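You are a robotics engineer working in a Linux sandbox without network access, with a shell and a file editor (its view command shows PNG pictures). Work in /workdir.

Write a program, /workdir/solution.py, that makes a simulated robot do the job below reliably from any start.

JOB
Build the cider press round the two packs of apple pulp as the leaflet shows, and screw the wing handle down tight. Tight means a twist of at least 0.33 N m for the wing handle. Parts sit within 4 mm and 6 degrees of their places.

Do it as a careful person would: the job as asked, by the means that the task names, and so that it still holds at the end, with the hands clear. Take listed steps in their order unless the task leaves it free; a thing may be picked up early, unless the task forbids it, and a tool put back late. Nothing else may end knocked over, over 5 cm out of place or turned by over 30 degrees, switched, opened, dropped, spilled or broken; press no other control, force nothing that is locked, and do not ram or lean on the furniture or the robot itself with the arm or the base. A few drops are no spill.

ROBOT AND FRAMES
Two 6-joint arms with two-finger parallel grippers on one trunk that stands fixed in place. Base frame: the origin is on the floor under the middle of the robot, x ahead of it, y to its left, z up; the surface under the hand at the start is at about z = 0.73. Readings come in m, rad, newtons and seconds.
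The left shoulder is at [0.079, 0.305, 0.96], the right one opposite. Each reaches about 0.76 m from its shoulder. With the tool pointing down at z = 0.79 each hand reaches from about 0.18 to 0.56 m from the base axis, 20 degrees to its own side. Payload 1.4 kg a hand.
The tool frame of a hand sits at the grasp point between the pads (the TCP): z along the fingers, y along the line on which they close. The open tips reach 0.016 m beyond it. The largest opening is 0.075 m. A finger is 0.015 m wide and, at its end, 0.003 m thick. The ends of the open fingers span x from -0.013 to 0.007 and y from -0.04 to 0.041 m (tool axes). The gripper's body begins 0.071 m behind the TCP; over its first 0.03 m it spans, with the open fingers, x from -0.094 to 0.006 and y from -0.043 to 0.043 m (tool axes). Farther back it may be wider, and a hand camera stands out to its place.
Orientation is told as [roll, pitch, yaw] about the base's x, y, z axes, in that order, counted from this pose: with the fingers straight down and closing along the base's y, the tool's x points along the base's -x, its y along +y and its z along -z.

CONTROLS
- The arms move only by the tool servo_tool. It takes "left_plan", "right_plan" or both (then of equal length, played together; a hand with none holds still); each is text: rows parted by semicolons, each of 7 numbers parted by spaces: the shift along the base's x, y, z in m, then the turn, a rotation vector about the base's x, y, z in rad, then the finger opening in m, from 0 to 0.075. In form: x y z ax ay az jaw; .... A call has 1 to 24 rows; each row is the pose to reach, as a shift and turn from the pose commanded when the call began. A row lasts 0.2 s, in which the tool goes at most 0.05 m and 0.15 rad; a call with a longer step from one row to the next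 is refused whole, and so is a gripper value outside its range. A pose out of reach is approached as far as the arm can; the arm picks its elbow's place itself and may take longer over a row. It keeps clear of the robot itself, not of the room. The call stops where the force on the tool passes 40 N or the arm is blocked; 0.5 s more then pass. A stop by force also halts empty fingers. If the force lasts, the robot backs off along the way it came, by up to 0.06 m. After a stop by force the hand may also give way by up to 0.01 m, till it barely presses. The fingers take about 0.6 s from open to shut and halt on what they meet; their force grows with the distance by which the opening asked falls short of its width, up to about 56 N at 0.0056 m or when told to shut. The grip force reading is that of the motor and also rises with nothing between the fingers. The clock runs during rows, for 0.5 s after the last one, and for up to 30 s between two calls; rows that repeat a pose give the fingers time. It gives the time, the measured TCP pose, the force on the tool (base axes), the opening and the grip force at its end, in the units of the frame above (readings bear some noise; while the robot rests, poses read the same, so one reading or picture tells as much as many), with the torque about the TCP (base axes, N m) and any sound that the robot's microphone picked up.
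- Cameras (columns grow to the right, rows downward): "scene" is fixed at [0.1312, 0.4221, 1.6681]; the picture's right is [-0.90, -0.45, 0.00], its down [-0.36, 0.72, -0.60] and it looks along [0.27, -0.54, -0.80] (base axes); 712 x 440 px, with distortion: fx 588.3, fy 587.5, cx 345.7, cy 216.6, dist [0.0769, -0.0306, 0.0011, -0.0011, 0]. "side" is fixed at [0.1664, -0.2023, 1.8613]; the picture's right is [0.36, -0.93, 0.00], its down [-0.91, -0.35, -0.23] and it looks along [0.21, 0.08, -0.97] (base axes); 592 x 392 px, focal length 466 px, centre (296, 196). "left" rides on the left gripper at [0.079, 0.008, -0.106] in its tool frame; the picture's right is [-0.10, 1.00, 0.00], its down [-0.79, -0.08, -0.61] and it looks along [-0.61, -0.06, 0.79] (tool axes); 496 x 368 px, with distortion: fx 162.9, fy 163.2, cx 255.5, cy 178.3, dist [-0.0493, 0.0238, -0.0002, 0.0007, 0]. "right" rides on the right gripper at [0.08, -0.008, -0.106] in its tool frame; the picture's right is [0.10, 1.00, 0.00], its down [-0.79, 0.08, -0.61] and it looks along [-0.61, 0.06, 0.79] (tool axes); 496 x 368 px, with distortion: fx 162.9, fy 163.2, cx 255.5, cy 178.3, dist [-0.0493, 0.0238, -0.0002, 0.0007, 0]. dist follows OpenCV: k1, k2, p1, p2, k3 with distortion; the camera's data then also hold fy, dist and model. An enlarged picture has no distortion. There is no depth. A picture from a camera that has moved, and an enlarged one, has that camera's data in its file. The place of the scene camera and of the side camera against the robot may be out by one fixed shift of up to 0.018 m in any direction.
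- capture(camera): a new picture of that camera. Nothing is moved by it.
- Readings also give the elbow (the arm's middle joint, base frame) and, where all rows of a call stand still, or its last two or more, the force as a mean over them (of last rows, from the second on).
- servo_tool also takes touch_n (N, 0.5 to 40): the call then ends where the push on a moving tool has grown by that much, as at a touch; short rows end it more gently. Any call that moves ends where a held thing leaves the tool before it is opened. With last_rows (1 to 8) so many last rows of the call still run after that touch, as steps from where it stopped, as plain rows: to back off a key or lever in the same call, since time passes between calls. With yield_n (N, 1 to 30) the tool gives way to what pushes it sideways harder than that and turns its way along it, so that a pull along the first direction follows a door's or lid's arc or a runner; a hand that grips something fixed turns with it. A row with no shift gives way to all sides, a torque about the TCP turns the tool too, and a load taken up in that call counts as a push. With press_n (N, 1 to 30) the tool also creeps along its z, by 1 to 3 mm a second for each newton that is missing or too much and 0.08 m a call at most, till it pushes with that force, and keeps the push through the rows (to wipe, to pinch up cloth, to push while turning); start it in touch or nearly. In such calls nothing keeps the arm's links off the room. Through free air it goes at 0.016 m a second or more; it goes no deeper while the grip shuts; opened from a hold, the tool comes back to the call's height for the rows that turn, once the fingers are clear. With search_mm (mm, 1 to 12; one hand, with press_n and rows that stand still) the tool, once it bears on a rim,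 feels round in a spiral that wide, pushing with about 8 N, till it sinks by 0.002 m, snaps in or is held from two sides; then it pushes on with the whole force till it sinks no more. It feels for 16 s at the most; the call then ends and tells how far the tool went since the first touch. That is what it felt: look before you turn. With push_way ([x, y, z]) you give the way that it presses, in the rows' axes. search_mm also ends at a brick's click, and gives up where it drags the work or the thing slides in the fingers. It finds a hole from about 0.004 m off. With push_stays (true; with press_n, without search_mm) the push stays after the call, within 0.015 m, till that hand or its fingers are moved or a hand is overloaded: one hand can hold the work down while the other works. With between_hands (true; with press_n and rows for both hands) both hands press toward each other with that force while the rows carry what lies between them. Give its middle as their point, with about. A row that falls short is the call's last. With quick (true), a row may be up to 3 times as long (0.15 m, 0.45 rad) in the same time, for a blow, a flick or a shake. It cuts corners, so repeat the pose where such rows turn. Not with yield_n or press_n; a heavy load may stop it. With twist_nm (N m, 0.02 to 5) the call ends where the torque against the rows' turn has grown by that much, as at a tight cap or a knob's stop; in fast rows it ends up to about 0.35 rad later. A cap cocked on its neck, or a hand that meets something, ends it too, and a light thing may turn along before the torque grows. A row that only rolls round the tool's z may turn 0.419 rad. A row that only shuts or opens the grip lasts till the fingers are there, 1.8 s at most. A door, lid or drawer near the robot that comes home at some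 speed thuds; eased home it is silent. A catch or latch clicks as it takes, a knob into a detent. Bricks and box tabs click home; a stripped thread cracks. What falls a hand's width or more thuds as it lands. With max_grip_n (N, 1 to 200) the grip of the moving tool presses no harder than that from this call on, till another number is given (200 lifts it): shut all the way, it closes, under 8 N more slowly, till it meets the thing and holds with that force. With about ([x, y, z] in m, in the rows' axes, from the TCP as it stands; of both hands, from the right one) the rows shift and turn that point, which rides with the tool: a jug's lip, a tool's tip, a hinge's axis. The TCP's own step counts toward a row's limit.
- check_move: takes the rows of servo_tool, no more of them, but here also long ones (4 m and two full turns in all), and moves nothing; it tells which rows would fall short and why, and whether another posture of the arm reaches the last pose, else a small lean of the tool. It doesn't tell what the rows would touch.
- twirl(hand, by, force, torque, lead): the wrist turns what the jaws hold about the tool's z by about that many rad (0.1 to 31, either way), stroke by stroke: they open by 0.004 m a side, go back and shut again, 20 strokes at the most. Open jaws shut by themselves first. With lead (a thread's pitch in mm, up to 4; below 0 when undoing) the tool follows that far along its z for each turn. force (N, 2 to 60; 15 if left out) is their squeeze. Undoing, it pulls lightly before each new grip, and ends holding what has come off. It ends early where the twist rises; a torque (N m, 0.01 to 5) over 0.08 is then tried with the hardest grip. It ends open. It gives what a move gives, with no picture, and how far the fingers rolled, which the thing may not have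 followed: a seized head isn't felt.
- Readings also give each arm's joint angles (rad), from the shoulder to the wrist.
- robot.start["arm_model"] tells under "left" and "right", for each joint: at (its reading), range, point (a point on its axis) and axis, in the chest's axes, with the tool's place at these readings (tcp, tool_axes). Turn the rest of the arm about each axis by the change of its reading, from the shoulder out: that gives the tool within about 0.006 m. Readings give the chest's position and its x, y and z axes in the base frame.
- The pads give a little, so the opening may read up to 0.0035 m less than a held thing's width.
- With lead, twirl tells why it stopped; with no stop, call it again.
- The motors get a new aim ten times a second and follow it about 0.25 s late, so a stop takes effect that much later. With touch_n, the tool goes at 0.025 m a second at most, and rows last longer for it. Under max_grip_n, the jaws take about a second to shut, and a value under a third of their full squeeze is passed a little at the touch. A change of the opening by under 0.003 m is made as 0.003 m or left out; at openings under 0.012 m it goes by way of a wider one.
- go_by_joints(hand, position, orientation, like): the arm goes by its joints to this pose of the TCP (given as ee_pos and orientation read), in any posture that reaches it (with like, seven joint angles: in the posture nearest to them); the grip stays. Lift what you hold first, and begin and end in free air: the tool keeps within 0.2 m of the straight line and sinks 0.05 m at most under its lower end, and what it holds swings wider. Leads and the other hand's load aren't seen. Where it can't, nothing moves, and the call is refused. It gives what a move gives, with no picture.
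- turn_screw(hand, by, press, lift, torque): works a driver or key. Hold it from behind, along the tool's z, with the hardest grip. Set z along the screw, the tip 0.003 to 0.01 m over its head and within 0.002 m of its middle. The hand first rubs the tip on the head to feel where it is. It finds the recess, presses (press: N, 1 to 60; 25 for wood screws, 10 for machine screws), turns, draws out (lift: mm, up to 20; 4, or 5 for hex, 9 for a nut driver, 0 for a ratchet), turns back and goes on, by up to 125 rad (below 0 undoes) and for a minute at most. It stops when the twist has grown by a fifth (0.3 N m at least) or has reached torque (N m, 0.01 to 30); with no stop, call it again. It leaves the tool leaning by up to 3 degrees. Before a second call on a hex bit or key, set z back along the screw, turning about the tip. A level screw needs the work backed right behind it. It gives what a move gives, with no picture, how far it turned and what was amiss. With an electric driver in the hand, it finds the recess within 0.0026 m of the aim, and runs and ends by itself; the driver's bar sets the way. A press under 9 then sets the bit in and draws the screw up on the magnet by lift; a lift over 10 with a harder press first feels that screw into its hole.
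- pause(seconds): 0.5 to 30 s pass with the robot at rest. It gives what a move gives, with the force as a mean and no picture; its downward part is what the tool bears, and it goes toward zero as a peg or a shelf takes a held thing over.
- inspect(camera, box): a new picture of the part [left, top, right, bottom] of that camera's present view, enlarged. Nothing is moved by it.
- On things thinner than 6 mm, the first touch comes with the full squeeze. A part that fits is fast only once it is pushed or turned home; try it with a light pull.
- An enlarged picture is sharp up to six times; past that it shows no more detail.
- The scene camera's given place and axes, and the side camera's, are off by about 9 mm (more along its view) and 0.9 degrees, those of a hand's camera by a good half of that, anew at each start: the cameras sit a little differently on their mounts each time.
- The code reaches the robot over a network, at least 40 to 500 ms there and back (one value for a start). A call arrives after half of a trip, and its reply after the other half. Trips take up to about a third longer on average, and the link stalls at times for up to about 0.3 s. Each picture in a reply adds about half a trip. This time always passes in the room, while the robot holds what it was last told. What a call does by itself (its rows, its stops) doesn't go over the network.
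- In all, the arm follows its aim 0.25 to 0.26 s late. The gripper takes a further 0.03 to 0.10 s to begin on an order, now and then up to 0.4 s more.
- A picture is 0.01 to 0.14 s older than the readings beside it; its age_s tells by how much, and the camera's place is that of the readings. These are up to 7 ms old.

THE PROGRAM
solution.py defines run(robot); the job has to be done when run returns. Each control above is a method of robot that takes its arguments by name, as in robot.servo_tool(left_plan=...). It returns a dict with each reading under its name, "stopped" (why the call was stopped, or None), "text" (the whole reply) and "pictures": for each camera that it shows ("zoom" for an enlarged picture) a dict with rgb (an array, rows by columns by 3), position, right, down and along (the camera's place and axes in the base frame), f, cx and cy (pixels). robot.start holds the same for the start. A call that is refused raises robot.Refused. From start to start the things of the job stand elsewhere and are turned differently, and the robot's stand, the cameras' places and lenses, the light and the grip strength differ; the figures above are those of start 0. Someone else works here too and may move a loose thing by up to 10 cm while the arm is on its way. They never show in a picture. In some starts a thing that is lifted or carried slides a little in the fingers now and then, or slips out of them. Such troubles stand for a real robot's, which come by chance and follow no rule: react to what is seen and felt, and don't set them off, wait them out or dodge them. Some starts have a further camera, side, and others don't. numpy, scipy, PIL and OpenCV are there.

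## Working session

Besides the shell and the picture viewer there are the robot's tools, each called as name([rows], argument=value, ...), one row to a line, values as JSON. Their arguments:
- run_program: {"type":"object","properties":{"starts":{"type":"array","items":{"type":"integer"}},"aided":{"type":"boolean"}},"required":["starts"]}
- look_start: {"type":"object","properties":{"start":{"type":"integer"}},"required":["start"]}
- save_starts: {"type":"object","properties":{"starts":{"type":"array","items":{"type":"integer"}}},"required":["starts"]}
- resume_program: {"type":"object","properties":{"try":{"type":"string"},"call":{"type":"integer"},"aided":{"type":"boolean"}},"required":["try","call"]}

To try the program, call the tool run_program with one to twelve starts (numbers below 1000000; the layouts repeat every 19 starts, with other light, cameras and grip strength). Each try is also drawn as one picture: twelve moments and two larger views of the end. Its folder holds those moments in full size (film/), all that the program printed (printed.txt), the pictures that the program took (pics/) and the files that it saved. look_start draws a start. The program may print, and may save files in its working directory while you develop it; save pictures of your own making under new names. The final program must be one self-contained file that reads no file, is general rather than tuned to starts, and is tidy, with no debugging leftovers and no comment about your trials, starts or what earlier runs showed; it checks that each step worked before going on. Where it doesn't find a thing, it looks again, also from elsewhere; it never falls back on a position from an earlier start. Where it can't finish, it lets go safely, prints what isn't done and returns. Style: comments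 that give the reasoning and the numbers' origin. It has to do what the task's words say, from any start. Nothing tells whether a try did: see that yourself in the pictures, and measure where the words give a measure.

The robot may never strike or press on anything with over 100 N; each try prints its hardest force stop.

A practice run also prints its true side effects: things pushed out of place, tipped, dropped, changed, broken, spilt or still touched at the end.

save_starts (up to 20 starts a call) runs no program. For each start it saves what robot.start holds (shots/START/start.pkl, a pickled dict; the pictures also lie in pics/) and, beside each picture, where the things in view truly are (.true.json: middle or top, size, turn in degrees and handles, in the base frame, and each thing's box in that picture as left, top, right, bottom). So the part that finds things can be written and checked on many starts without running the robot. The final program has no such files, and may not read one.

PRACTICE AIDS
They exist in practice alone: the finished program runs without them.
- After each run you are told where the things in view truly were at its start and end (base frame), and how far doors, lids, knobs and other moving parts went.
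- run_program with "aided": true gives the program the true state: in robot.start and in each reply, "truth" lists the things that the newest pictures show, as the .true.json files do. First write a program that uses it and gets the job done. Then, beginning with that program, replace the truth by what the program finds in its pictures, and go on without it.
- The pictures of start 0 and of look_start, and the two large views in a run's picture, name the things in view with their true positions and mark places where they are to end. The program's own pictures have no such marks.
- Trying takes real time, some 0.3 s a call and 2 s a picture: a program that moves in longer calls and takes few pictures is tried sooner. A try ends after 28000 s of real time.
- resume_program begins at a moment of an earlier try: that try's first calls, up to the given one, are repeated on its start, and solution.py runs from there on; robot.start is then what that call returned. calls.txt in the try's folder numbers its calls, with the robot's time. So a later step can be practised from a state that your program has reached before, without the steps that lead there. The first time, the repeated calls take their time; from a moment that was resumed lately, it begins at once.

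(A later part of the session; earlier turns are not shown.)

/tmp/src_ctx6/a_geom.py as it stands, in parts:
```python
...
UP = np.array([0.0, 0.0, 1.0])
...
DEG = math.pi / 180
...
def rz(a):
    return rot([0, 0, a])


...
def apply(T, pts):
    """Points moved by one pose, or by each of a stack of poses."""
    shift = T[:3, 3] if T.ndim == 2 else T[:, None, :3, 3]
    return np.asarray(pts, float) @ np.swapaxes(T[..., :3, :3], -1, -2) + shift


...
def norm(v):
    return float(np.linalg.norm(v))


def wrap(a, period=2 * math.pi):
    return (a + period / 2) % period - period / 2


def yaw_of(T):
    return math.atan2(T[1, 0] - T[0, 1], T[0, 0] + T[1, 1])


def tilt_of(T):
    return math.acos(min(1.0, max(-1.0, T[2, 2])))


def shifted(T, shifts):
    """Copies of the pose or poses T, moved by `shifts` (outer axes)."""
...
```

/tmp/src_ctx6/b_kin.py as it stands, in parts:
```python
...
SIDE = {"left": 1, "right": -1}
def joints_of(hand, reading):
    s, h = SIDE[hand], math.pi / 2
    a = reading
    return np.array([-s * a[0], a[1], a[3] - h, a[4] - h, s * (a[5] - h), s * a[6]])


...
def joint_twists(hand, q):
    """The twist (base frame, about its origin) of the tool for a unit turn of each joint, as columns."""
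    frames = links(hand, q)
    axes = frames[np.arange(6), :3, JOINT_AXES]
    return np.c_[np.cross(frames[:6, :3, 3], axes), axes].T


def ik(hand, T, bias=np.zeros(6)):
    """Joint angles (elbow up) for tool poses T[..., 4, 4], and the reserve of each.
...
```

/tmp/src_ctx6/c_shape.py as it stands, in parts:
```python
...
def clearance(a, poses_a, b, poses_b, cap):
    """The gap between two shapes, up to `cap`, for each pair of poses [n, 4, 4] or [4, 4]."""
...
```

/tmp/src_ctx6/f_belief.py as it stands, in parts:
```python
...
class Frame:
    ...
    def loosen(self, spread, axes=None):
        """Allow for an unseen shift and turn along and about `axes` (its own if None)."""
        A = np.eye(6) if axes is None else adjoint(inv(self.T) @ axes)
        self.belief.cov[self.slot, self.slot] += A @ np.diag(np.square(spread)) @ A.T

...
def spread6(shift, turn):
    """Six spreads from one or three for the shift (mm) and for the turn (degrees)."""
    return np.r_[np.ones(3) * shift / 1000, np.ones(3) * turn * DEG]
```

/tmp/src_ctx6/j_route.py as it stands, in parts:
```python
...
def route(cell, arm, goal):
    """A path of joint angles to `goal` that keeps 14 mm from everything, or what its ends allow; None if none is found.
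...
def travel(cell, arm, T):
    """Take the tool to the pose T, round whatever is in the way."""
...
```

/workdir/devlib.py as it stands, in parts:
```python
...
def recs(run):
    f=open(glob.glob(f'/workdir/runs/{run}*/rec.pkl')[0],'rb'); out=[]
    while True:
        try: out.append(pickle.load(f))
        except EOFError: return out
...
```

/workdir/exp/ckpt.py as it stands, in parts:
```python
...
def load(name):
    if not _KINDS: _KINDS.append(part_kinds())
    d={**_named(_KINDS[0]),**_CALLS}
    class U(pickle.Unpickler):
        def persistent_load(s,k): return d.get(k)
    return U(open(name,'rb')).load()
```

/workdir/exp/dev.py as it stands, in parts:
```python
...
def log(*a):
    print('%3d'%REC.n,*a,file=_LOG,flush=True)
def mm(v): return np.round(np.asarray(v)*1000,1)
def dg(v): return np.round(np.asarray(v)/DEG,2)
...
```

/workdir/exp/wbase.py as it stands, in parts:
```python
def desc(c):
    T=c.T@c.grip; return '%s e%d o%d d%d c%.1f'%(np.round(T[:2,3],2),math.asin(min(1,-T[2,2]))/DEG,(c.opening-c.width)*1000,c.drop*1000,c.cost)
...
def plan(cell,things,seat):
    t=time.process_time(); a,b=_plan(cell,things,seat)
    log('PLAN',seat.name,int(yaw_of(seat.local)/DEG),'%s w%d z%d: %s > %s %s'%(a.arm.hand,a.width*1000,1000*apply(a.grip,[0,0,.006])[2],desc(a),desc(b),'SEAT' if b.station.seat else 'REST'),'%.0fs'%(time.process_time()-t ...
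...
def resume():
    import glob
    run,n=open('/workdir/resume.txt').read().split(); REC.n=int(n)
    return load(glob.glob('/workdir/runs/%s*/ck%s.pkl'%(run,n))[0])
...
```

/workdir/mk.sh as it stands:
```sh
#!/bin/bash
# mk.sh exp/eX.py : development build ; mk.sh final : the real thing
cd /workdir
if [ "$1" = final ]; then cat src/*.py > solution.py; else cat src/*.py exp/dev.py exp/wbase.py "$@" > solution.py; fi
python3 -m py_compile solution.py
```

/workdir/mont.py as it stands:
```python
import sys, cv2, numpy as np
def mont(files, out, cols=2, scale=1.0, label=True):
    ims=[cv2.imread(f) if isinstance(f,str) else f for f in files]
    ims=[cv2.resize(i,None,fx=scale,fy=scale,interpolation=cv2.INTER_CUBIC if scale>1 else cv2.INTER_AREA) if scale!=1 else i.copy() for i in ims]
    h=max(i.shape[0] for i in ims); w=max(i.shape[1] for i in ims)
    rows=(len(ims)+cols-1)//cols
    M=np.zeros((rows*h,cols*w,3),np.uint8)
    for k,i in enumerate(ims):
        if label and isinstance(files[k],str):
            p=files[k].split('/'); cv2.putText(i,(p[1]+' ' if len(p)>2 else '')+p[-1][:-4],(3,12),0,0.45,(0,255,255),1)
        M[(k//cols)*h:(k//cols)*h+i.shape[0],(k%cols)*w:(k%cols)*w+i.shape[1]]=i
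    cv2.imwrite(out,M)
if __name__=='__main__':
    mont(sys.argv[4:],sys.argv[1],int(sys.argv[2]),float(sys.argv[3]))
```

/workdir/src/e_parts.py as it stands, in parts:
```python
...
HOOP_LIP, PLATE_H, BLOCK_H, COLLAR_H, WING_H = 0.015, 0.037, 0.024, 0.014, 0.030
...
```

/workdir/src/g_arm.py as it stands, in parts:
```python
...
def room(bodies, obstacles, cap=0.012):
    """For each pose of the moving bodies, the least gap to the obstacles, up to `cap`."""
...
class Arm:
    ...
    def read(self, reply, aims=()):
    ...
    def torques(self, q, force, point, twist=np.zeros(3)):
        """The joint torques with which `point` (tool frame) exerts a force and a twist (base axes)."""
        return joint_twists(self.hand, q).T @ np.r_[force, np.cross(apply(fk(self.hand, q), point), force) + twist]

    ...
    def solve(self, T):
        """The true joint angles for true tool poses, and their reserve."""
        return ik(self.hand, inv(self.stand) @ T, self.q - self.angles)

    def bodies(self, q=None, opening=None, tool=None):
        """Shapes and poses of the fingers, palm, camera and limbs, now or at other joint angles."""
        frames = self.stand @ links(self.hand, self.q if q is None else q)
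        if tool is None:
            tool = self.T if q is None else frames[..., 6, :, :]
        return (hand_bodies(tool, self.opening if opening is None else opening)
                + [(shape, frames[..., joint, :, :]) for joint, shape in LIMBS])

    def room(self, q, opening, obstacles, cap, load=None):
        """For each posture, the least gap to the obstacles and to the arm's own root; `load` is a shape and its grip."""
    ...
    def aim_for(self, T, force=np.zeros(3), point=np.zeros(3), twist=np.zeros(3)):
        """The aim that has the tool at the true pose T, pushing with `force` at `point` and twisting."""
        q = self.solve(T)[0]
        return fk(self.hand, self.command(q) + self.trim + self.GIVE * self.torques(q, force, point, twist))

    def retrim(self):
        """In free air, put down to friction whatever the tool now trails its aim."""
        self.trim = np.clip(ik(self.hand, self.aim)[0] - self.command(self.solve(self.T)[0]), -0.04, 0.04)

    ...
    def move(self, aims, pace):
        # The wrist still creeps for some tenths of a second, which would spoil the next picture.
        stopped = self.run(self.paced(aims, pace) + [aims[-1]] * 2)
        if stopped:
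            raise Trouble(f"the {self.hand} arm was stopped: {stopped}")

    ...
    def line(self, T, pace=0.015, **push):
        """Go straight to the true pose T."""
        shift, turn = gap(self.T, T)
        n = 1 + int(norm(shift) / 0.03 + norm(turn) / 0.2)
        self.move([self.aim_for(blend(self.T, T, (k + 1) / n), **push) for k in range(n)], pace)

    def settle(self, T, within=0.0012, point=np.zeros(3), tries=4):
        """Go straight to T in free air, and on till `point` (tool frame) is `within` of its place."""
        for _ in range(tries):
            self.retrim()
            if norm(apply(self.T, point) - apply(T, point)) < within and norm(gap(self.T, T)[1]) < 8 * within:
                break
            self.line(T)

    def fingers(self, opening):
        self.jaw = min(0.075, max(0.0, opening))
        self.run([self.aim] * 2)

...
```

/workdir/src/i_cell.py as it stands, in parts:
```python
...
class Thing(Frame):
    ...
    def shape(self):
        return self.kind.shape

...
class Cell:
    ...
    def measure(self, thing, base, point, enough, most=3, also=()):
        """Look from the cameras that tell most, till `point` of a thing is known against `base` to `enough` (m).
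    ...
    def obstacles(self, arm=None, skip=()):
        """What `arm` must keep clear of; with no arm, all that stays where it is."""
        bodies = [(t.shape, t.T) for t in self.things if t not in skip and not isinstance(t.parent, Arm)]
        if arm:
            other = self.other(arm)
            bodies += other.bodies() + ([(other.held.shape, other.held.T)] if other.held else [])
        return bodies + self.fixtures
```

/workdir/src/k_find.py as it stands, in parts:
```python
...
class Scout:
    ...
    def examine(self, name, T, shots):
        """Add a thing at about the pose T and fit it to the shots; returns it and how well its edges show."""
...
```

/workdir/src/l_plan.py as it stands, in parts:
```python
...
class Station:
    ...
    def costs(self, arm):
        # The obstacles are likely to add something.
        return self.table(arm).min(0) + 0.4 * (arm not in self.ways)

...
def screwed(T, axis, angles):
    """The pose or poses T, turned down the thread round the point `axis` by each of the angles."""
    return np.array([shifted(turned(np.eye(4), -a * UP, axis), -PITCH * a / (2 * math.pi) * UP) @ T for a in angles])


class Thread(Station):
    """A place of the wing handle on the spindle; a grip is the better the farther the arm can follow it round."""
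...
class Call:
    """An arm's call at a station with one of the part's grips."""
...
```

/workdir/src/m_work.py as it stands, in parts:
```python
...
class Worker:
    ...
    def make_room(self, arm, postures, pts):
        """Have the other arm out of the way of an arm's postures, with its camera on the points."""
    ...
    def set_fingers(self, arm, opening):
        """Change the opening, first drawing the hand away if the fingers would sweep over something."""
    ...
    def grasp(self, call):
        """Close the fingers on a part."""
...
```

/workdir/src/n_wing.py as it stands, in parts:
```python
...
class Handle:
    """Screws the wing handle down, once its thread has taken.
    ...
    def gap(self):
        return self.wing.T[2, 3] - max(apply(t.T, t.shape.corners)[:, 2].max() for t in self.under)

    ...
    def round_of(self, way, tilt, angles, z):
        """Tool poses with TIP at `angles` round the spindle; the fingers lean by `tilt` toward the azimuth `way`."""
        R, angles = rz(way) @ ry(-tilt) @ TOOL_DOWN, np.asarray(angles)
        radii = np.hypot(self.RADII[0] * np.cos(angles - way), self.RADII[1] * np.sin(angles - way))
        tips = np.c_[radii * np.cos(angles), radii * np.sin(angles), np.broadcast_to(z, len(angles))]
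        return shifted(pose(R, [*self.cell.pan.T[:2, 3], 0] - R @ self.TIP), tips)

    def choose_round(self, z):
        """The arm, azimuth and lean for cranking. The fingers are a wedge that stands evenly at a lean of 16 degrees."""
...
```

```bash
cd /workdir && tail -45 runs/027_start27/log.txt | cut -c1-190; ls runs/027_start27/*.pkl | tr '\n' ' '
```

```text
560   see 560 left pan q0.45 n3 s0 [-0.  -0.1  0.1] [-0.01  0.03 -0.  ] BAD
560   see 560 left plate q0.58 n8 s1 [-0.9  0.9 -0.9] [ 0.07  0.07 -0.36] 
560 SEATED plate [-2.7  1.7 -1.6] [-0.5   1.71  0.57] t 825.5
560 CHECKPOINT
560 PLAN plate 180 right w15 z28: [ 0.44 -0.46] e89 o21 d0 c0.3 > [ 0.48 -0.19] e89 o21 d12 c1.6 SEAT 1s
561 TROUBLE no free way for the right arm held False gap 38.0 at [ 0.441 -0.437  0.756] t 828.0
562   see 562 left plate q0.57 n38 s1 [-0.9 -0.4 -1.2] [ 0.13  0.03 -0.73] 
562 TROUBLE over: same moved [-0.7 -1.1 -1.2] up [-0.01 -0.    1.  ]
562 PLAN plate 180 right w15 z28: [ 0.44 -0.42] e74 o21 d0 c0.7 > [ 0.49 -0.23] e74 o21 d12 c1.3 SEAT 1s
562 TROUBLE no free way for the right arm held False gap 38.0 at [ 0.44  -0.438  0.755] t 828.0
563   see 563 scene plate q0.61 n43 s1 [0.3 1.4 0.3] [ 0.73 -1.31 -0.17] 
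563 TROUBLE over: same moved [-0.3  1.   0.9] up [0.01 0.01 1.  ]
563 PLAN plate 180 right w15 z28: [ 0.44 -0.46] e89 o21 d0 c0.3 > [ 0.48 -0.19] e89 o21 d12 c1.6 SEAT 1s
563 TROUBLE no free way for the right arm held False gap 38.0 at [ 0.44  -0.437  0.756] t 828.0
564   see 564 left plate q0.57 n38 s1 [-0.4 -1.2 -0.6] [-0.69  0.93 -0.09] 
564 TROUBLE over: same moved [ 0.1 -1.  -1.1] up [-0.01  0.    1.  ]
564 PLAN plate 180 right w15 z28: [ 0.44 -0.42] e75 o21 d0 c0.7 > [ 0.49 -0.23] e74 o21 d12 c1.3 SEAT 1s
564 TROUBLE no free way for the right arm held False gap 38.0 at [ 0.44  -0.438  0.755] t 828.0
565   see 565 scene plate q0.62 n43 s1 [-0.2  1.2  0.2] [ 0.51 -0.48 -0.01] 
565 TROUBLE over: same moved [-0.4  1.   0.6] up [0.   0.01 1.  ]
565 PLAN plate 180 right w15 z28: [ 0.44 -0.46] e89 o21 d0 c0.3 > [ 0.48 -0.19] e89 o21 d12 c1.6 SEAT 1s
565 TROUBLE no free way for the right arm held False gap 38.0 at [ 0.44  -0.437  0.756] t 828.0
566   see 566 left plate q0.57 n38 s1 [ 0.  -1.  -0.4] [-0.65  0.44  0.04] 
566 TROUBLE over: same moved [ 0.3 -0.8 -0.7] up [-0.01  0.    1.  ]
566 PLAN plate 180 right w15 z28: [ 0.44 -0.42] e75 o21 d0 c0.7 > [ 0.49 -0.23] e74 o21 d12 c1.3 SEAT 1s
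566 TROUBLE no free way for the right arm held False gap 38.0 at [ 0.44  -0.438  0.755] t 828.0
567   see 567 scene plate q0.62 n43 s1 [-0.2  1.1  0.4] [ 0.65 -0.36 -0.03] 
567 TROUBLE over: same moved [-0.4  0.9  0.6] up [-0.    0.01  1.  ]
567 PLAN plate 180 right w15 z28: [ 0.44 -0.46] e89 o21 d0 c0.3 > [ 0.48 -0.19] e89 o21 d12 c1.6 SEAT 1s
567 TROUBLE no free way for the right arm held False gap 38.0 at [ 0.44  -0.437  0.755] t 828.0
568   see 568 left plate q0.57 n38 s1 [ 0.  -1.1 -0.6] [-0.72  0.35  0.01] 
568 TROUBLE over: same moved [ 0.3 -0.9 -0.8] up [-0.01  0.    1.  ]
568 PLAN plate 180 right w15 z28: [ 0.44 -0.42] e75 o21 d0 c0.7 > [ 0.49 -0.23] e74 o21 d12 c1.3 SEAT 1s
568 TROUBLE no free way for the right arm held False gap 38.0 at [ 0.44  -0.438  0.755] t 828.0
569   see 569 scene plate q0.62 n43 s1 [-0.2  1.2  0.4] [ 0.65 -0.43 -0.05] 
569 TROUBLE over: same moved [-0.4  0.9  0.7] up [-0.    0.01  1.  ]
569 TROUBLE, giving up Traceback (most recent call last):
  File "solution.py", line 2660, in main
    w.fill(steps[0][0])
    ~~~~~~^^^^^^^^^^^^^
  File "solution.py", line 2345, in fill
    raise Trouble(f"a {seat.name} could not be fitted")
<run_path>.Trouble: a plate could not be fitted

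569 CHECKPOINT
runs/027_start27/ck126.pkl runs/027_start27/ck163.pkl runs/027_start27/ck202.pkl runs/027_start27/ck236.pkl runs/027_start27/ck271.pkl runs/027_start27/ck306.pkl runs/027_start27/ck338.pkl runs/027_start27/ck376.pkl runs/027_start27/ck406.pkl runs/027_start27/ck483.pkl runs/027_start27/ck515.pkl runs/027_start27/ck560.pkl runs/027_start27/ck569.pkl runs/027_start27/ck57.pkl runs/027_start27/rec.pkl 
```

```bash
cd /workdir && cat exp/ckpt.py; ./lg 027_start31 'hoop|TROUBLE' | tail -40
```

```text
import pickle,copyreg,zlib
def _mine(c): return isinstance(c,type) and globals().get(c.__name__) is c and c.__module__==Arm.__module__
def _blank(c): return c.__new__(c)
def _view(d):
    v=View.__new__(View); v.__dict__.update(d); v.rgb=cv2.imdecode(v.rgb,1); v.colour=colour_of(v.rgb); return v
def _named(kinds):
    d={'cls:'+k:v for k,v in globals().items() if _mine(v)}
    d.update({'PALM':PALM,'SH':SHOULDER,'STALK':STALK,'F1':FINGERS[1],'F-1':FINGERS[-1],**{'L%d'%j:s for j,s in LIMBS}})
    for k,v in kinds.items(): d['kind:'+k]=v; d['shape:'+k]=v.shape
    d['kinds']=kinds; d['robot']=globals().get('REC'); return d
class _Call:
    def __init__(s,f): s.f=f
    def __call__(s,*a): return s.f(*a)
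_CALLS={'blank':_Call(_blank),'view':_Call(_view)}
def save(name,obj,cell):
    ids={id(v):k for k,v in {**_named(cell.kinds),**_CALLS}.items() if v is not None}
    class P(pickle.Pickler):
        def persistent_id(s,o): return ids.get(id(o))
        def reducer_override(s,o):
            if type(o) is View: return _CALLS['view'],({**o.__dict__,'fields':{},'colour':None,'rgb':cv2.imencode('.png',o.rgb)[1]},)
            if _mine(type(o)): return _CALLS['blank'],(type(o),),o.__dict__
            return NotImplemented
    with open(name,'wb') as f: P(f).dump(obj)
_KINDS=[]
def load(name):
    if not _KINDS: _KINDS.append(part_kinds())
    d={**_named(_KINDS[0]),**_CALLS}
    class U(pickle.Unpickler):
        def persistent_load(s,k): return d.get(k)
    return U(open(name,'rb')).load()
148 TROUBLE no free way for the left arm held True gap 41.1 at [0.395 0.477 0.83 ] t 263.6
157 TROUBLE over: same moved [  1.9   8.1 -33. ] up [-0.  0.  1.]
474 PLAN hoop 0 left w5 z32: [ 0.51 -0.05] e52 o22 d0 c0.8 > [0.45 0.21] e52 o22 d5 c0.4 SEAT 0s
477   see 477 left hoop q0.62 n80 s4 [ 1.8  0.3 -0.3] [-0.45 -0.48  0.94] 
480   see 480 left hoop q0.62 n80 s1 [ 0.1 -0.9  0.3] [-0.2  -0.07 -0.16] 
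487   see 487 left hoop q0.58 n74 s0 [ 1.  -0.2 -0. ] [-0.09 -0.09  0.5 ] 
489   see 489 right hoop q0.58 n77 s17 [-0.6  1.5 -6.3] [-0.38 -0.67 -0.42] 
492   see 492 right hoop q0.63 n77 s4 [ 0.4  1.5 -1.5] [-0.22 -0.13 -0.14] 
493   see 493 scene hoop q0.14 n38 s0 [ 0.1 -0.1  0.2] [-0.03  0.06  0.05] BAD
494   see 494 side hoop q0.44 n30 s1 [-0.3 -0.4  0.3] [-0.03  0.05 -0.03] 
506   see 506 right hoop q0.62 n80 s3 [ 0.1  1.6 -2.4] [-0.66  0.31 -0.21] 
507   see 507 scene hoop q0.25 n53 s1 [-0.  -0.3  0.3] [0.01 0.17 0.01] BAD
508   see 508 side hoop q0.36 n24 s1 [-0.1 -0.5  0.4] [-0.04  0.05 -0.11] BAD
509   see 509 right hoop q0.62 n80 s0 [ 0.3  0.6 -0.8] [ 0.17 -0.02  0.12] 
510   see 510 scene hoop q0.23 n53 s0 [ 0.  -0.2  0.2] [-0.05  0.08 -0.03] BAD
511   see 511 side hoop q0.26 n24 s0 [-0.1  0.1 -0.2] [ 0.01 -0.05  0.  ] BAD
512   see 512 left hoop q0.22 n80 s1 [ 0.1 -0.   0.4] [ 0.1  -0.05  0.03] BAD
512 TROUBLE the hoop is not where it was put held False gap 28.5 at [0.454 0.143 0.877] t 739.0
514   see 514 right hoop q0.62 n80 s0 [ 0.  0. -0.] [-0.02 -0.01  0.02] 
514 TROUBLE over: same moved [ 0.  0. -0.] up [ 0.   -0.01  1.  ]
514 PLAN hoop 0 left w5 z32: [0.45 0.08] e7 o22 d0 c0.0 > [0.45 0.08] e7 o22 d1 c0.1 SEAT 0s
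516   see 516 left hoop q0.60 n27 s9 [-0.8 -0.2  3.3] [-0.24 -0.4  -0.46] 
519   see 519 left hoop q0.62 n25 s2 [0.2 0.7 1.1] [-0.14 -0.29  0.03] 
520   see 520 scene hoop q0.56 n75 s13 [0.9 2.7 0.2] [-0.39  0.12  0.6 ] 
527   see 527 left hoop q0.69 n20 s1 [-0.4 -0.1  1.3] [0.07 0.09 0.03] 
527 TROUBLE no free way for the left arm held True gap 5.5 at [0.454 0.141 0.906] t 757.6
527 TROUBLE, giving up other exception occurred:
    r=_rec(self,arm,thing); log('TROUBLE over:','same' if r is thing else 'found anew','moved',mm(r.middle-apply(was,r.shape.middle)),'up',np.round(r.T[2,:3],2)); re
<run_path>.Trouble: no free place to set the hoop down
```

```bash
cd /workdir && cat > /tmp/q1.py <<'EOF'
exec(open('/workdir/devlib.py').read())
w,steps=load('runs/027_start27/ck560.pkl'); c=w.cell
arm=c.arms['right']
print('T',arm.T[:3,3],'q',arm.q,'res',arm.solve(arm.T)[1], 'solve-q',arm.solve(arm.T)[0]-arm.q)
obs=c.obstacles(arm)
print('room',arm.room(arm.q[None],arm.opening,obs,0.015))
for k,(b,T) in enumerate(arm.bodies()):
    for sh,To in obs:
        g=clearance(b,T,sh,To,0.02)[0]
        if g<0.015: print(k,[t.name for t in c.things if t.shape is sh][:1],round(g*1000,1))
for up in (0.004,0.008,0.012,0.02,0.03,0.05,0.08):
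    for back in (0,0.02,0.04):
        q,r=arm.solve(shifted(arm.T,[-back,0,up])); print(up,back,'res %.2f'%r,'room %.1f'%(1000*arm.room(q[None],arm.opening,obs,0.015)[0]),end=' | ')
    print()
EOF
python3 /tmp/q1.py; ./lg 027_start27 'PLAN plate 0|lower|in hand' | tail -12
```

```text
T [ 0.5072 -0.2068  0.9308] q [ 0.2185  0.2638  0.3525 -1.405  -0.0545 -0.0547] res 1.131782573138787 solve-q [-0.0003 -0.0008  0.      0.0002  0.0002 -0.    ]
room [0.015]
0.004 0 res 1.14 room 15.0 | 0.004 0.02 res 1.06 room 15.0 | 0.004 0.04 res 0.98 room 15.0 | 
0.008 0 res 1.14 room 15.0 | 0.008 0.02 res 1.07 room 15.0 | 0.008 0.04 res 0.99 room 15.0 | 
0.012 0 res 1.14 room 15.0 | 0.012 0.02 res 1.07 room 15.0 | 0.012 0.04 res 0.99 room 15.0 | 
0.02 0 res 1.14 room 15.0 | 0.02 0.02 res 1.07 room 15.0 | 0.02 0.04 res 0.99 room 15.0 | 
0.03 0 res 1.15 room 15.0 | 0.03 0.02 res 1.07 room 15.0 | 0.03 0.04 res 0.99 room 15.0 | 
0.05 0 res 1.15 room 15.0 | 0.05 0.02 res 1.07 room 15.0 | 0.05 0.04 res 0.99 room 15.0 | 
0.08 0 res 1.04 room 15.0 | 0.08 0.02 res 1.05 room 15.0 | 0.08 0.04 res 0.99 room 15.0 | 
510 lower to 8 True off [-1.2 -1.8  6.1] [-0.07  0.34 -0.01] F [ 0.4  0.5 -1.6] aim-read [5.8 1.2 7.2] gap 5.5 t 765.5
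510 lower from off [-1.2 -1.8  6.1] [-0.07  0.34 -0.01] F [ 0.4  0.5 -1.6] aim-read [5.8 1.2 7.2] gap 5.5 t 765.5
511 lower to 4 True off [-1.5 -1.8  4.6] [-0.07  0.54  0.01] F [-0.3 -0.6 -0.4] aim-read [5.6 1.3 5.6] gap 5.5 t 766.6
515 PLAN plate 0 right w59 z28: [ 0.45 -0.55] e36 o15 d0 c0.5 > [ 0.54 -0.2 ] e37 o15 d12 c1.4 SEAT 1s
531 PLAN plate 0 right w59 z28: [ 0.51 -0.53] e43 o15 d0 c0.6 > [ 0.54 -0.2 ] e45 o15 d12 c2.2 SEAT 0s
541 in hand [-0.1  0.1  0.2] [-0.09  1.37 -0.07] 
544 in hand [ 0.3  0.  -0.6] [-0.36  1.89 -0.17] 
548 in hand [ 0.6 -0.  -0.6] [-0.5   1.79 -0.14] 
552 lower from off [-0.8  0.1 27.7] [ 0.07  0.36 -0.09] F [-2.  -0.4 -0.7] aim-read [1.8 1.3 1.7] gap 59.0 t 817.0
553 lower to 17 True off [ 0.3  0.7 18.2] [ 0.07  0.05 -0.05] F [-1.1 -1.1  1.1] aim-read [1.1 0.3 0.3] gap 59.0 t 818.8
553 lower from off [ 0.3  0.7 18.2] [ 0.07  0.05 -0.05] F [-1.1 -1.1  1.1] aim-read [1.1 0.3 0.3] gap 59.0 t 818.8
555 lower to 11 True off [ 0.4  0.8 10.8] [ 0.06  0.19 -0.  ] F [-0.2 -1.  -0.3] aim-read [0.9 0.2 1.6] gap 59.0 t 821.1
```

```bash
cd /workdir && cat > /tmp/q1.py <<'EOF'
exec(open('/workdir/devlib.py').read())
w,steps=load('runs/027_start27/ck569.pkl'); c=w.cell
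arm=c.arms['right']
things=[t for t in c.things if t.name=='plate' and not t.fitted]
a,b=plan(c,things,steps[0][0])
th=a.station.thing
T=shifted(a.T@a.grip,a.off); q,r=arm.solve(T); print('goal',T[:3,3],q,r,'now',arm.q,arm.T[:3,3],arm.opening)
obs=c.obstacles(arm)
print(arm.room(np.array([arm.q,q]),arm.opening,obs,0.015))
for qq in (arm.q,q):
  for k,(bd,Tb) in enumerate(arm.bodies(qq)):
    for sh,To in obs:
        g=clearance(bd,Tb,sh,To,0.03)[0]
        if g<0.03: print(k,[t.name for t in c.things if t.shape is sh][:1],round(g*1000,1))
  print('--')
print(route(c,arm,q) is not None)
for up in (0.02,0.05,0.085,0.125):
    for back in (0,0.04):
        qq,r=arm.solve(shifted(T,[-back,0,up])); print(up,back,'res %.2f'%r,'room %.1f'%(1000*arm.room(qq[None],arm.opening,obs,0.015)[0]),end=' | ')
    print()
EOF
python3 /tmp/q1.py; grep -n -B3 -A22 '^515 PLAN' runs/027_start27/log.txt | cut -c1-170
```

```text
goal [ 0.4422 -0.4584  0.8206] [-0.4743  0.8128 -0.2107 -0.576   0.0024 -0.946 ] 0.5187755827476648 now [ 0.2189  0.2618  0.3595 -1.406  -0.0545 -0.0547] [ 0.5056 -0.2072  0.9293] 0.038
[0.0133 0.015 ]
0 ['pan'] 13.8
0 ['plate'] 24.2
1 ['pan'] 13.3
1 ['plate'] 24.0
--
--
False
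0.02 0 res 0.46 room 15.0 | 0.02 0.04 res 0.55 room 15.0 | 
0.05 0 res 0.36 room 15.0 | 0.05 0.04 res 0.45 room 15.0 | 
0.085 0 res 0.23 room 15.0 | 0.085 0.04 res 0.33 room 15.0 | 
0.125 0 res 0.07 room 15.0 | 0.125 0.04 res 0.17 room 15.0 | 
413-515   see 515 left hoop q0.61 n78 s1 [ 0.2  1.5 -1.5] [-0.05  0.23 -0.13] 
414-515 SEATED hoop [ 0.5  0.4 -1.4] [ 0.03  0.17 -0.14] t 771.5
415-515 CHECKPOINT
416:515 PLAN plate 0 right w59 z28: [ 0.45 -0.55] e36 o15 d0 c0.5 > [ 0.54 -0.2 ] e37 o15 d12 c1.4 SEAT 1s
417-518   see 518 right plate q0.22 n30 s0 [ 0.8  0.1 -0.2] [-0.01  0.14  0.15] BAD
418-519   see 519 side plate q0.10 n26 s0 [-0.   0.6 -0. ] [ 0.01  0.04 -0.05] BAD
419-520   see 520 scene plate q0.10 n42 s0 [-0.1  0.   0.1] [0.05 0.08 0.33] BAD
420-520 TROUBLE the plate is not where it was held False gap 74.9 at [ 0.458 -0.548  0.757] t 776.8
421-522   see 522 scene plate q0.13 n42 s4 [ 3.2 -0.6 -1.7] [0.15 1.35 0.  ] BAD
422-523   see 523 side plate q0.10 n22 s0 [0.7 0.4 0. ] [-0.08 -0.09 -0.2 ] BAD
423-524   see 524 right plate q0.15 n31 s4 [ 2.6 -0.6  1.6] [-1.32  1.4   1.83] BAD
424-529   see 529 right pan q0.54 n75 s1 [ 0.3 -0.5 -0.3] [-0.1   0.09  0.11] 
425-531 TROUBLE over: found anew moved [54.2 14.9 -0.1] up [ 0.03 -0.01  1.  ]
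426-531 PLAN plate 0 right w59 z28: [ 0.51 -0.53] e43 o15 d0 c0.6 > [ 0.54 -0.2 ] e45 o15 d12 c2.2 SEAT 0s
427-533   see 533 right plate q0.64 n31 s1 [ 0.1 -0.3  0.6] [ 0.16  0.26 -0.38] 
428-535   see 535 right plate q0.66 n31 s0 [-0.3  0.3  0.3] [ 0.08  0.1  -0.07] 
429-540 taken gap 59.0 width 59.6 F [-0.5  0.2 -0.7] aim-read [ 3.4 -1.4  6.1] grip 57.6
430-541   see 541 right plate q0.60 n30 s0 [-0.1  0.   0.7] [0.01 1.43 0.11] 
431-541 in hand [-0.1  0.1  0.2] [-0.09  1.37 -0.07] 
432-541    off [ -82.5 -321.1  -96.3] [0.73 0.92 6.03] F [-0.5  0.2 -0.7] aim-read [ 3.4 -1.4  6.1] gap 59.0 t 802.9
433-543   see 543 left plate q0.62 n22 s1 [-1.7 -0.4  0.7] [-0.11  1.   -0.05] 
434-544   see 544 scene pan q0.72 n14 s0 [ 0.1 -0.  -0.1] [-0.01 -0.01 -0.05] 
435-544   see 544 scene plate q0.62 n38 s1 [ 0.2  0.3 -0.1] [ 0.16 -0.61  0.25] 
436-544 in hand [ 0.3  0.  -0.6] [-0.36  1.89 -0.17] 
437-544    off [11.5  0.3 39.4] [0.3  0.23 0.23] F [ 0.  -0.6  0.9] aim-read [ 1.3 -0.4  2.3] gap 59.0 t 808.9
438-547   see 547 left plate q0.61 n20 s0 [-0.5 -0.1  0.3] [-0.09  0.71 -0.11] 
```

```bash
cd /workdir && cat > /tmp/q2.py <<'EOF'
exec(open('/workdir/devlib.py').read())
for run in ('027_start20','027_start21','027_start25','027_start28'):
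    R=recs(run); out={h:[] for h in SIDE}
    for n,(name,k,r) in enumerate(R[:640]):
        if name!='servo_tool': continue
        h='left' if 'left_plan' in k else 'right'
        if r[h+'_grasp_force']>20 and r[h+'_finger_gap']<0.07: continue
        q=joints_of(h,r[h+'_joint angles']); F=np.array(r[h+'_wrist_force']); M=np.array(r[h+'_wrist_torque']); p=np.array(r[h+'_ee_pos'])
        out[h].append(joint_twists(h,q).T@np.r_[F,np.cross(p,F)+M])
    for h in out:
        a=np.array(out[h]); print(run,h,len(a),'mean',np.round(a.mean(0),2),'sd',np.round(a.std(0),3),'p95',np.round(np.percentile(np.abs(a),95,axis=0),2))
EOF
python3 /tmp/q2.py; ./lg 027_start20 'WING|crank|twist' | tail -62 | cut -c1-130
```

```text
027_start20 left 104 mean [-0.04  0.05  0.11  0.08  0.01  0.01] sd [0.288 0.344 0.59  0.462 0.107 0.088] p95 [0.61 0.64 0.95 0.85 0.22 0.17]
027_start20 right 85 mean [-0.04 -0.02  0.13  0.11  0.02 -0.03] sd [0.427 0.316 0.527 0.33  0.163 0.078] p95 [0.87 0.61 0.92 0.6  0.28 0.16]
027_start21 left 96 mean [-0.01  0.02  0.04  0.01  0.01 -0.  ] sd [0.422 0.304 0.474 0.353 0.116 0.082] p95 [0.94 0.61 0.86 0.78 0.22 0.18]
027_start21 right 79 mean [ 0.03  0.03  0.07  0.07 -0.   -0.  ] sd [0.363 0.337 0.54  0.37  0.17  0.082] p95 [0.7  0.71 1.   0.68 0.36 0.14]
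027_start25 left 152 mean [-0.03 -0.02  0.03  0.03 -0.01  0.  ] sd [0.409 0.363 0.551 0.416 0.12  0.083] p95 [0.76 0.75 1.1  0.91 0.24 0.16]
027_start25 right 46 mean [-0.02  0.01 -0.02 -0.03 -0.02  0.03] sd [0.398 0.377 0.67  0.502 0.118 0.097] p95 [0.91 0.78 1.55 1.21 0.19 0.18]
027_start28 left 139 mean [ 0.01 -0.02  0.03  0.03 -0.    0.02] sd [0.325 0.34  0.512 0.381 0.101 0.065] p95 [0.56 0.63 0.91 0.74 0.19 0.13]
027_start28 right 46 mean [-0.03 -0.04 -0.01  0.   -0.05  0.03] sd [0.487 0.325 0.705 0.546 0.155 0.094] p95 [1.29 0.68 1.65 1.3  0.23 0.24]
704 WING round right [38.32 28.  ]
711 crank 69 lag 6 force 2.9 dr -4.8 dz 1.4 F [-1.   2.5  1.2]
712 crank 124 lag 20 force 3.6 dr -3.3 dz 3.6 F [1.7 4.8 1.9]
713 crank 219 lag -20 force 2.9 dr 4.7 dz -5.1 F [-1.3  1.6  2.1]
714 crank 298 lag -5 force 2.7 dr 2.5 dz -3.7 F [-0.6  1.6 -0.2]
715 crank 377 lag -4 force 2.6 dr -2.4 dz -0.1 F [-1.   2.7 -1.1]
716 crank 441 lag 11 force 3.0 dr -4.5 dz 1.1 F [-2.6  3.2  0.4]
717 crank 500 lag 16 force 3.5 dr -4.9 dz 3.1 F [1.3 4.7 2. ]
718 crank 595 lag -20 force 2.8 dr 5.1 dz -4.5 F [-1.4  0.9  1.7]
719 crank 670 lag -0 force 2.8 dr 1.7 dz -2.1 F [ 1.1  3.1 -1.3]
720 crank 755 lag -10 force 2.4 dr -4.3 dz -0.3 F [-2.6  3.2 -0.8]
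721 crank 822 lag 9 force 2.7 dr -2.0 dz 1.5 F [2.5 3.9 2.4]
723 WING cranked, stopped False expect yaw -105
727 WING at [ -0.1  -0.  202.2] yaw 57 tilt 0.4 gap 4.2 pan [432.8  -5.2] 10.29
727 WING round right [38.32 28.  ]
732 crank 76 lag -1 force 2.7 dr -4.4 dz 0.4 F [-1.8  3.5 -0.5]
733 crank 146 lag 5 force 2.9 dr -3.7 dz 0.6 F [-2.1  2.7  0.9]
734 crank 200 lag 21 force 3.5 dr -5.7 dz 2.6 F [1.4 4.6 1.9]
735 crank 295 lag -20 force 2.8 dr 5.2 dz -6.0 F [-1.1  1.5  1.6]
736 crank 372 lag -2 force 2.7 dr 0.3 dz -3.3 F [-1.4  0.6  1. ]
737 crank 399 lag -2 force 2.7 dr -2.1 dz -2.3 F [-0.2  2.9 -0.1]
738 crank 430 lag -7 force 2.5 dr -1.6 dz -0.0 F [-1.5  2.9 -0.2]
739 crank 468 lag -12 force 2.0 dr -1.2 dz -0.0 F [-3.2  2.6 -1.3]
740 crank 483 lag 9 force 2.4 dr -3.5 dz 0.2 F [-1.8  3.4  0.6]
741 crank 496 lag 12 force 2.8 dr -3.0 dz 0.5 F [0.2 3.7 2.3]
742 crank 503 lag 18 force 3.5 dr -2.4 dz 0.9 F [1.1 4.7 1.8]
743 crank 503 lag 24 force 4.4 dr -2.2 dz 0.8 F [3.2 6.5 3.6]
744 crank 504 lag 25 force 5.2 dr -2.3 dz 1.0 F [2.5 7.3 2.1]
745 crank 507 lag 22 force 6.0 dr -2.5 dz 0.8 F [-0.9  6.7  1.5]
747 WING cranked, stopped True expect yaw -90
751 WING at [  0.   -0.1 197.9] yaw -99 tilt 0.2 gap -0.1 pan [432.8  -5.2] 10.23
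763 twist 0.2 asked 0.30 felt 0.09 F [-0.8  0.9  0. ] M [0.02 0.08 0.09] gap 29.5
764 twist 0.7 asked 0.45 felt 0.07 F [-1.8  1.2  1.5] M [-0.18  0.06  0.08] gap 29.5
765 twist 1.1 asked 0.60 felt 0.15 F [-0.7 -0.3  1.2] M [-0.09  0.02  0.15] gap 29.5
766 twist 2.3 asked 0.75 felt 0.11 F [-0.5  1.2  0.4] M [-0.17  0.15  0.12] gap 29.5
767 twist 2.9 asked 0.78 felt 0.09 F [-1.5  2.4  1.4] M [-0.33  0.03  0.11] gap 29.5
768 twist 4.1 asked 0.93 felt 0.17 F [-2.8  1.8  1.7] M [-0.37  0.04  0.19] gap 29.5
769 twist 5.2 asked 0.78 felt 0.24 F [-1.1  0.9  0.4] M [-0.21  0.03  0.25] gap 29.5
770 twist 6.4 asked 0.78 felt 0.22 F [-2.7  0.4 -0.1] M [-0.22 -0.01  0.23] gap 29.5
771 twist 7.6 asked 0.78 felt 0.24 F [-2.8  2.4  0.6] M [-0.19 -0.02  0.26] gap 29.5
772 twist 8.6 asked 0.78 felt 0.28 F [-2.9  1.4  0.7] M [-0.17  0.01  0.29] gap 29.5
773 twist 9.7 asked 0.78 felt 0.26 F [-1.3  1.5  0.8] M [-0.12 -0.05  0.27] gap 29.5
774 twist 10.8 asked 0.78 felt 0.34 F [-1.2 -0.3  0.8] M [-0.1  -0.04  0.34] gap 29.5
775 twist 12.1 asked 0.78 felt 0.28 F [-0.7  1.   0. ] M [-0.23 -0.06  0.29] gap 29.5
776 twist 13.3 asked 0.78 felt 0.22 F [-2.3  0.9  1.1] M [-0.19 -0.01  0.23] gap 29.5
777 twist 14.5 asked 0.78 felt 0.29 F [-0.5 -0.3  0. ] M [-0.18  0.01  0.29] gap 29.5
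778 twist 15.8 asked 0.78 felt 0.27 F [ 1.2 -0.8 -0.6] M [-0.07  0.06  0.26] gap 29.5
779 twist 17.4 asked 0.78 felt 0.22 F [-0.5  0.5 -0.3] M [-0.28  0.07  0.22] gap 29.3
780 twist 19.0 asked 0.78 felt 0.14 F [-1.   1.7  0.8] M [-0.28  0.12  0.15] gap 29.3
781 twist 20.6 asked 0.78 felt 0.16 F [0.1 1.3 0.8] M [-0.24  0.06  0.17] gap 29.2
782 twist 22.1 asked 0.78 felt 0.07 F [-0.7  2.9  0.9] M [-0.31  0.07  0.09] gap 29.2
783 twist 23.8 asked 0.78 felt 0.08 F [-0.3  2.2 -0.4] M [-0.21  0.02  0.09] gap 29.0
784 twist 25.0 asked 0.78 felt 0.39 F [-0.9  0.6  0.4] M [0.06 0.21 0.39] gap 29.0
785 twist 25.9 asked 0.78 felt 0.35 F [-1.7  0.5  1.4] M [-0.18 -0.08  0.35] gap 29.0
786 twist 27.2 asked 0.93 felt 0.37 F [-2.   0.8  0.7] M [-0.2   0.02  0.37] gap 29.0
787 twist 27.8 asked 0.78 felt 0.45 F [-0.8  0.2  2. ] M [0.05 0.3  0.45] gap 29.0
788 twist 29.1 asked 0.93 felt 0.52 F [ 0.5 -0.8  0. ] M [-0.16 -0.04  0.52] gap 29.0
789 twist 29.6 asked 0.78 felt 0.54 F [ 0.3 -0.3  0.7] M [0.13 0.34 0.54] gap 29.0
790 twist 30.4 asked 0.93 felt 0.55 F [ 0.4 -0.5  0.5] M [-0.01  0.3   0.55] gap 29.0
791 twist 31.3 asked 1.08 felt 0.66 F [ 1.5 -1.6  0.4] M [-0.04  0.22  0.65] gap 29.0
794 WING tight True
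798 WING at [  0.   -0.1 197.8] yaw 65 tilt 0.3 gap -0.2 pan [432.8  -5.3] 10.2
```

```bash
cd /workdir && ./lg 027_start28 'WING|twist' | tail -32 | cut -c1-110; for s in 21 25 32; do ./lg 027_start$s 'WING (at|round|tight)' | tail -4| cut -c1-110; done; ls runs/027_start2[158]/ck[78]*.pkl runs/027_start32/ck[78]*
```

```text
774 twist 6.3 asked 0.93 felt 0.24 F [-0.2  1.2  1.8] M [-0.3   0.09  0.25] gap 29.4
775 twist 6.9 asked 0.78 felt 0.35 F [-1.   0.9 -0.3] M [-0.21  0.08  0.36] gap 29.4
776 twist 8.2 asked 0.93 felt 0.41 F [-2.5  1.8  2.9] M [-0.28  0.25  0.42] gap 29.4
777 twist 9.1 asked 0.78 felt 0.37 F [-1.7  0.5  2.9] M [-0.07  0.21  0.38] gap 29.4
778 twist 10.3 asked 0.93 felt 0.33 F [-1.1  1.5  0.5] M [-0.23  0.26  0.34] gap 29.4
779 twist 11.3 asked 0.78 felt 0.20 F [-0.2  1.8  0.8] M [-0.2   0.15  0.21] gap 29.4
780 twist 13.0 asked 0.93 felt 0.23 F [-0.6  2.7  0. ] M [-0.31  0.19  0.24] gap 29.4
781 twist 14.1 asked 0.78 felt 0.08 F [-0.2  2.   0.2] M [-0.32  0.11  0.09] gap 29.4
782 twist 15.2 asked 0.78 felt 0.21 F [-0.1  1.1  0.9] M [-0.28  0.17  0.22] gap 29.4
783 twist 16.4 asked 0.78 felt 0.22 F [0.4 1.7 0.4] M [-0.22  0.28  0.23] gap 29.4
784 twist 17.7 asked 0.78 felt 0.39 F [-0.2  0.9  0.2] M [-0.12 -0.05  0.39] gap 29.4
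785 twist 19.0 asked 0.78 felt 0.20 F [0.3 0.5 0.7] M [-0.17  0.26  0.2 ] gap 29.4
786 twist 20.2 asked 0.78 felt 0.03 F [3.8 0.5 0.9] M [-0.18  0.33  0.03] gap 29.4
787 twist 21.4 asked 0.78 felt 0.28 F [ 1.4  0.5 -0.5] M [-0.29  0.19  0.28] gap 29.4
788 twist 22.5 asked 0.78 felt 0.14 F [ 2.  -0.2 -1.3] M [-0.29  0.21  0.14] gap 29.4
789 twist 23.7 asked 0.78 felt 0.07 F [ 2.4  1.2 -1.4] M [-0.3   0.36  0.07] gap 29.6
790 twist 24.8 asked 0.78 felt 0.29 F [ 1.  -0.8 -2.1] M [-0.3   0.09  0.29] gap 29.6
791 twist 25.9 asked 0.78 felt 0.19 F [2.5 0.1 0. ] M [-0.33  0.32  0.19] gap 29.6
792 twist 27.3 asked 0.78 felt -0.01 F [1.3 2.4 0.5] M [-0.27  0.26  0.  ] gap 29.6
793 twist 28.4 asked 0.78 felt 0.01 F [2.1 1.  0.9] M [-0.19  0.42  0.01] gap 29.6
794 twist 29.5 asked 0.78 felt 0.05 F [ 2.  -0.4 -0.2] M [-0.18  0.33  0.05] gap 29.6
795 twist 30.6 asked 0.78 felt -0.02 F [ 3.9  0.1 -1.2] M [-0.4   0.22 -0.02] gap 29.6
796 twist 31.9 asked 0.78 felt -0.16 F [ 3.4  0.5 -1.4] M [-0.47  0.41 -0.16] gap 29.6
797 twist 33.3 asked 0.78 felt -0.15 F [ 2.4  1.1 -0.9] M [-0.46  0.22 -0.15] gap 29.4
798 twist 34.6 asked 0.78 felt -0.16 F [3.  1.1 0.2] M [-0.42  0.42 -0.15] gap 29.4
799 twist 36.0 asked 0.78 felt -0.02 F [1.4 1.4 0.7] M [-0.39  0.29 -0.01] gap 29.4
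800 twist 37.8 asked 0.78 felt -0.16 F [ 0.8  1.6 -0.5] M [-0.34  0.22 -0.15] gap 29.2
801 twist 39.6 asked 0.78 felt 0.03 F [ 4.8 -1.4 -1.4] M [-0.32  0.38  0.02] gap 29.0
802 twist 40.5 asked 0.78 felt 0.06 F [ 2.  -0.8  0. ] M [0.11 0.54 0.06] gap 29.0
803 twist 41.2 asked 0.93 felt 1.00 F [ 1.6 -2.8 -4.9] M [-0.25 -0.04  0.99] gap 29.0
806 WING tight True
810 WING at [ -0.   -0.2 198.2] yaw 56 tilt 0.6 gap -1.2 pan [517.9 116.3] -2.85
856 WING round right [20.66 28.  ]
880 WING at [ -0.1  -0.  197.7] yaw 135 tilt 0.1 gap -0.3 pan [ 507.2 -131.5] -4.52
920 WING tight True
924 WING at [ -0.1  -0.  197.6] yaw 124 tilt 0.2 gap -0.6 pan [ 507.1 -131.5] -4.54
803 WING round left [-11.73  36.  ]
830 WING at [  0.2   0.  198.3] yaw 88 tilt 0.3 gap -0.9 pan [550.7 198.1] -1.41
870 WING tight True
874 WING at [  0.6  -0.2 198.1] yaw 76 tilt 0.3 gap -1.1 pan [550.6 198.2] -1.39
712 WING round left [-12.08  24.  ]
740 WING at [  0.1   0.1 198.1] yaw 107 tilt 0.5 gap -1.1 pan [514.6 202.6] -1.68
786 WING tight True
790 WING at [  0.2   0.  197.9] yaw 85 tilt 0.1 gap -1.3 pan [514.6 202.6] -1.7
runs/027_start21/ck729.pkl
runs/027_start21/ck761.pkl
runs/027_start21/ck794.pkl
runs/027_start21/ck831.pkl
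runs/027_start21/ck88.pkl
runs/027_start21/ck880.pkl
runs/027_start25/ck708.pkl
runs/027_start25/ck738.pkl
runs/027_start25/ck777.pkl
runs/027_start25/ck830.pkl
runs/027_start28/ck700.pkl
runs/027_start28/ck754.pkl
runs/027_start32/ck740.pkl
runs/027_start32/ck85.pkl
```

```bash
cd /workdir && cat > exp/t2.py <<'EOF'
def wing_yaw(h):
    c,w=h.cell,h.wing
    w.loosen(spread6([.2,.2,.2],[.2,.2,4])); c.pan.loosen(spread6([0.5,0.5,0.3],[0.2,0.2,0.3]))
    f=c.measure(w,c.pan,np.zeros(3),0.0003,2)
    return 'wing yaw %.1f z %.1f q %s pan %s %.2f tilt %.2f'%(yaw_of(w.T)/DEG,1000*w.local[2,3],[round(x.quality,2) for x in f],mm(c.pan.T[:3,3]),yaw_of(c.pan.T)/DEG,tilt_of(c.pan.T)/DEG)
def deflection(arm):
    return (ik(arm.hand,arm.aim)[0]-ik(arm.hand,arm.reading)[0])/arm.GIVE
def shove(h,forces,radius=0.04):
    cell,wing,axis=h.cell,h.wing,h.cell.pan.T[:3,3]
    h.RADII=np.array([radius,radius-0.004])
    level=wing.T[2,3]+WING_H-0.005
    arm,way,tilt,postures=h.choose_round(level)
    h.worker.make_room(arm,postures,apply(wing.T,wing.shape.corners)); h.worker.set_fingers(arm,0)
    blade=yaw_of(wing.T)+90*DEG
    if math.cos(blade-90*DEG-way)<0: blade+=math.pi
    angle=blade+20*DEG
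    log('push dir vs way',dg(wrap(blade-90*DEG-way)))
    entry,touch=h.round_of(way,tilt,[angle+25*DEG,angle],level)
    travel(cell,arm,shifted(entry,0.03*UP)); arm.settle(entry,0.002); arm.line(touch,0.008); arm.trim=np.zeros(6)
    side=np.zeros(3)
    for force in forces:
        T=h.round_of(way,tilt,[angle],level)[0]
        push=rz(angle-20*DEG)@(np.array([0,-force,-0.25*force])+side)
        arm.move([arm.aim_for(T,push,h.TIP)],0.012)
        tip,wanted=apply(arm.T,h.TIP)-axis,apply(T,h.TIP)-axis
        angle+=wrap(math.atan2(tip[1],tip[0])-angle)
        dr,dz=norm(tip[:2])-norm(wanted[:2]),tip[2]-wanted[2]
        side-=120*np.array([dr,0,dz])
        tau=deflection(arm); J=np.array([arm.torques(arm.q,e,h.TIP) for e in np.eye(3)]).T; W=1/np.array([.4,.4,.4,.06,.06,.06])
        F=np.linalg.lstsq(J*W[:,None],tau*W,rcond=None)[0]
        log('shove %.0f angle %.1f r %.1f dr %.1f dz %.1f'%(force,angle/DEG,1000*norm(tip[:2]),dr*1000,dz*1000),'Fread',np.round(arm.force@rz(angle-20*DEG),1),'Fdefl',np.round(F@rz(angle-20*DEG),1),'res',np.round(tau-J@F,2))
        if force in (8,12,14,16): log('shove',wing_yaw(h))
        if abs(dr)>0.01 or dz>0.008: break
    arm.move([arm.aim_for(arm.T)],0.012)
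    arm.line(h.round_of(way,tilt,[angle+15*DEG],apply(arm.T,h.TIP)[2])[0],0.008); arm.line(shifted(arm.T,0.04*UP))
    log('shove end',wing_yaw(h))
def twist(h,asks):
    cell,wing,axis=h.cell,h.wing,h.cell.pan.T[:3,3]
    station,calls=Thread(wing,wing,np.eye(4),cell.obstacles(skip=[wing]),np.zeros(3)),[]
    for arm in cell.arms.values():
        station.examine(arm); costs=np.where(wing.kind.widths>0.02,station.costs(arm)+wing.kind.costs,np.inf)
        calls+=[(costs.min(),Call(station,arm,costs.argmin()))] if np.isfinite(costs.min()) else []
    call=min(calls,key=lambda one:one[0])[1]; arm=call.arm; log('twist',desc(call))
    h.worker.make_room(arm,call.postures(),apply(wing.T,wing.shape.corners)); h.worker.grasp(call)
    start,angle=arm.T,0.0
    for k,asked in enumerate(asks):
        tools=screwed(start,axis,[angle,angle+0.01]); q=arm.solve(tools)[0]; dq=(q[1]-q[0])/0.01
        arm.move([arm.aim_for(tools[0],twist=-asked*UP)],0.01)
        angle=-gap(start,arm.T)[1][2]
        log('twist %.1f asked %.2f felt %.2f defl %.2f Keff %.0f'%(angle/DEG,asked,(arm.torque+np.cross(arm.T[:3,3]-axis,arm.force))[2],deflection(arm)@dq,(dq**2/arm.GIVE).sum()),np.round(dq,2) if k==0 else '','F',arm.force,'gap',mm(arm.opening))
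        if k%3==2: log('twist',wing_yaw(h))
    arm.move([arm.aim_for(arm.T)],0.01); arm.fingers(call.opening); arm.retrim(); arm.line(shifted(arm.T,0.04*UP),0.01)
    log('twist end',wing_yaw(h))
def main(robot,s):
    w,steps=resume()
    h=Handle(w,[t for t in w.cell.things if t.name=='wing'][0])
    log('shove start',wing_yaw(h))
    shove(h,[2,4,5,6,7,8,9,10,11,12,13,14,15,16])
    twist(h,[1.2]*18+[1.5]*3+[1.8]*3)
    shove(h,[2,4,6,8,10,12,14,16])
EOF
./mk.sh exp/t2.py; echo "027_start20 751" > resume.txt
```

```text
(no output)
```

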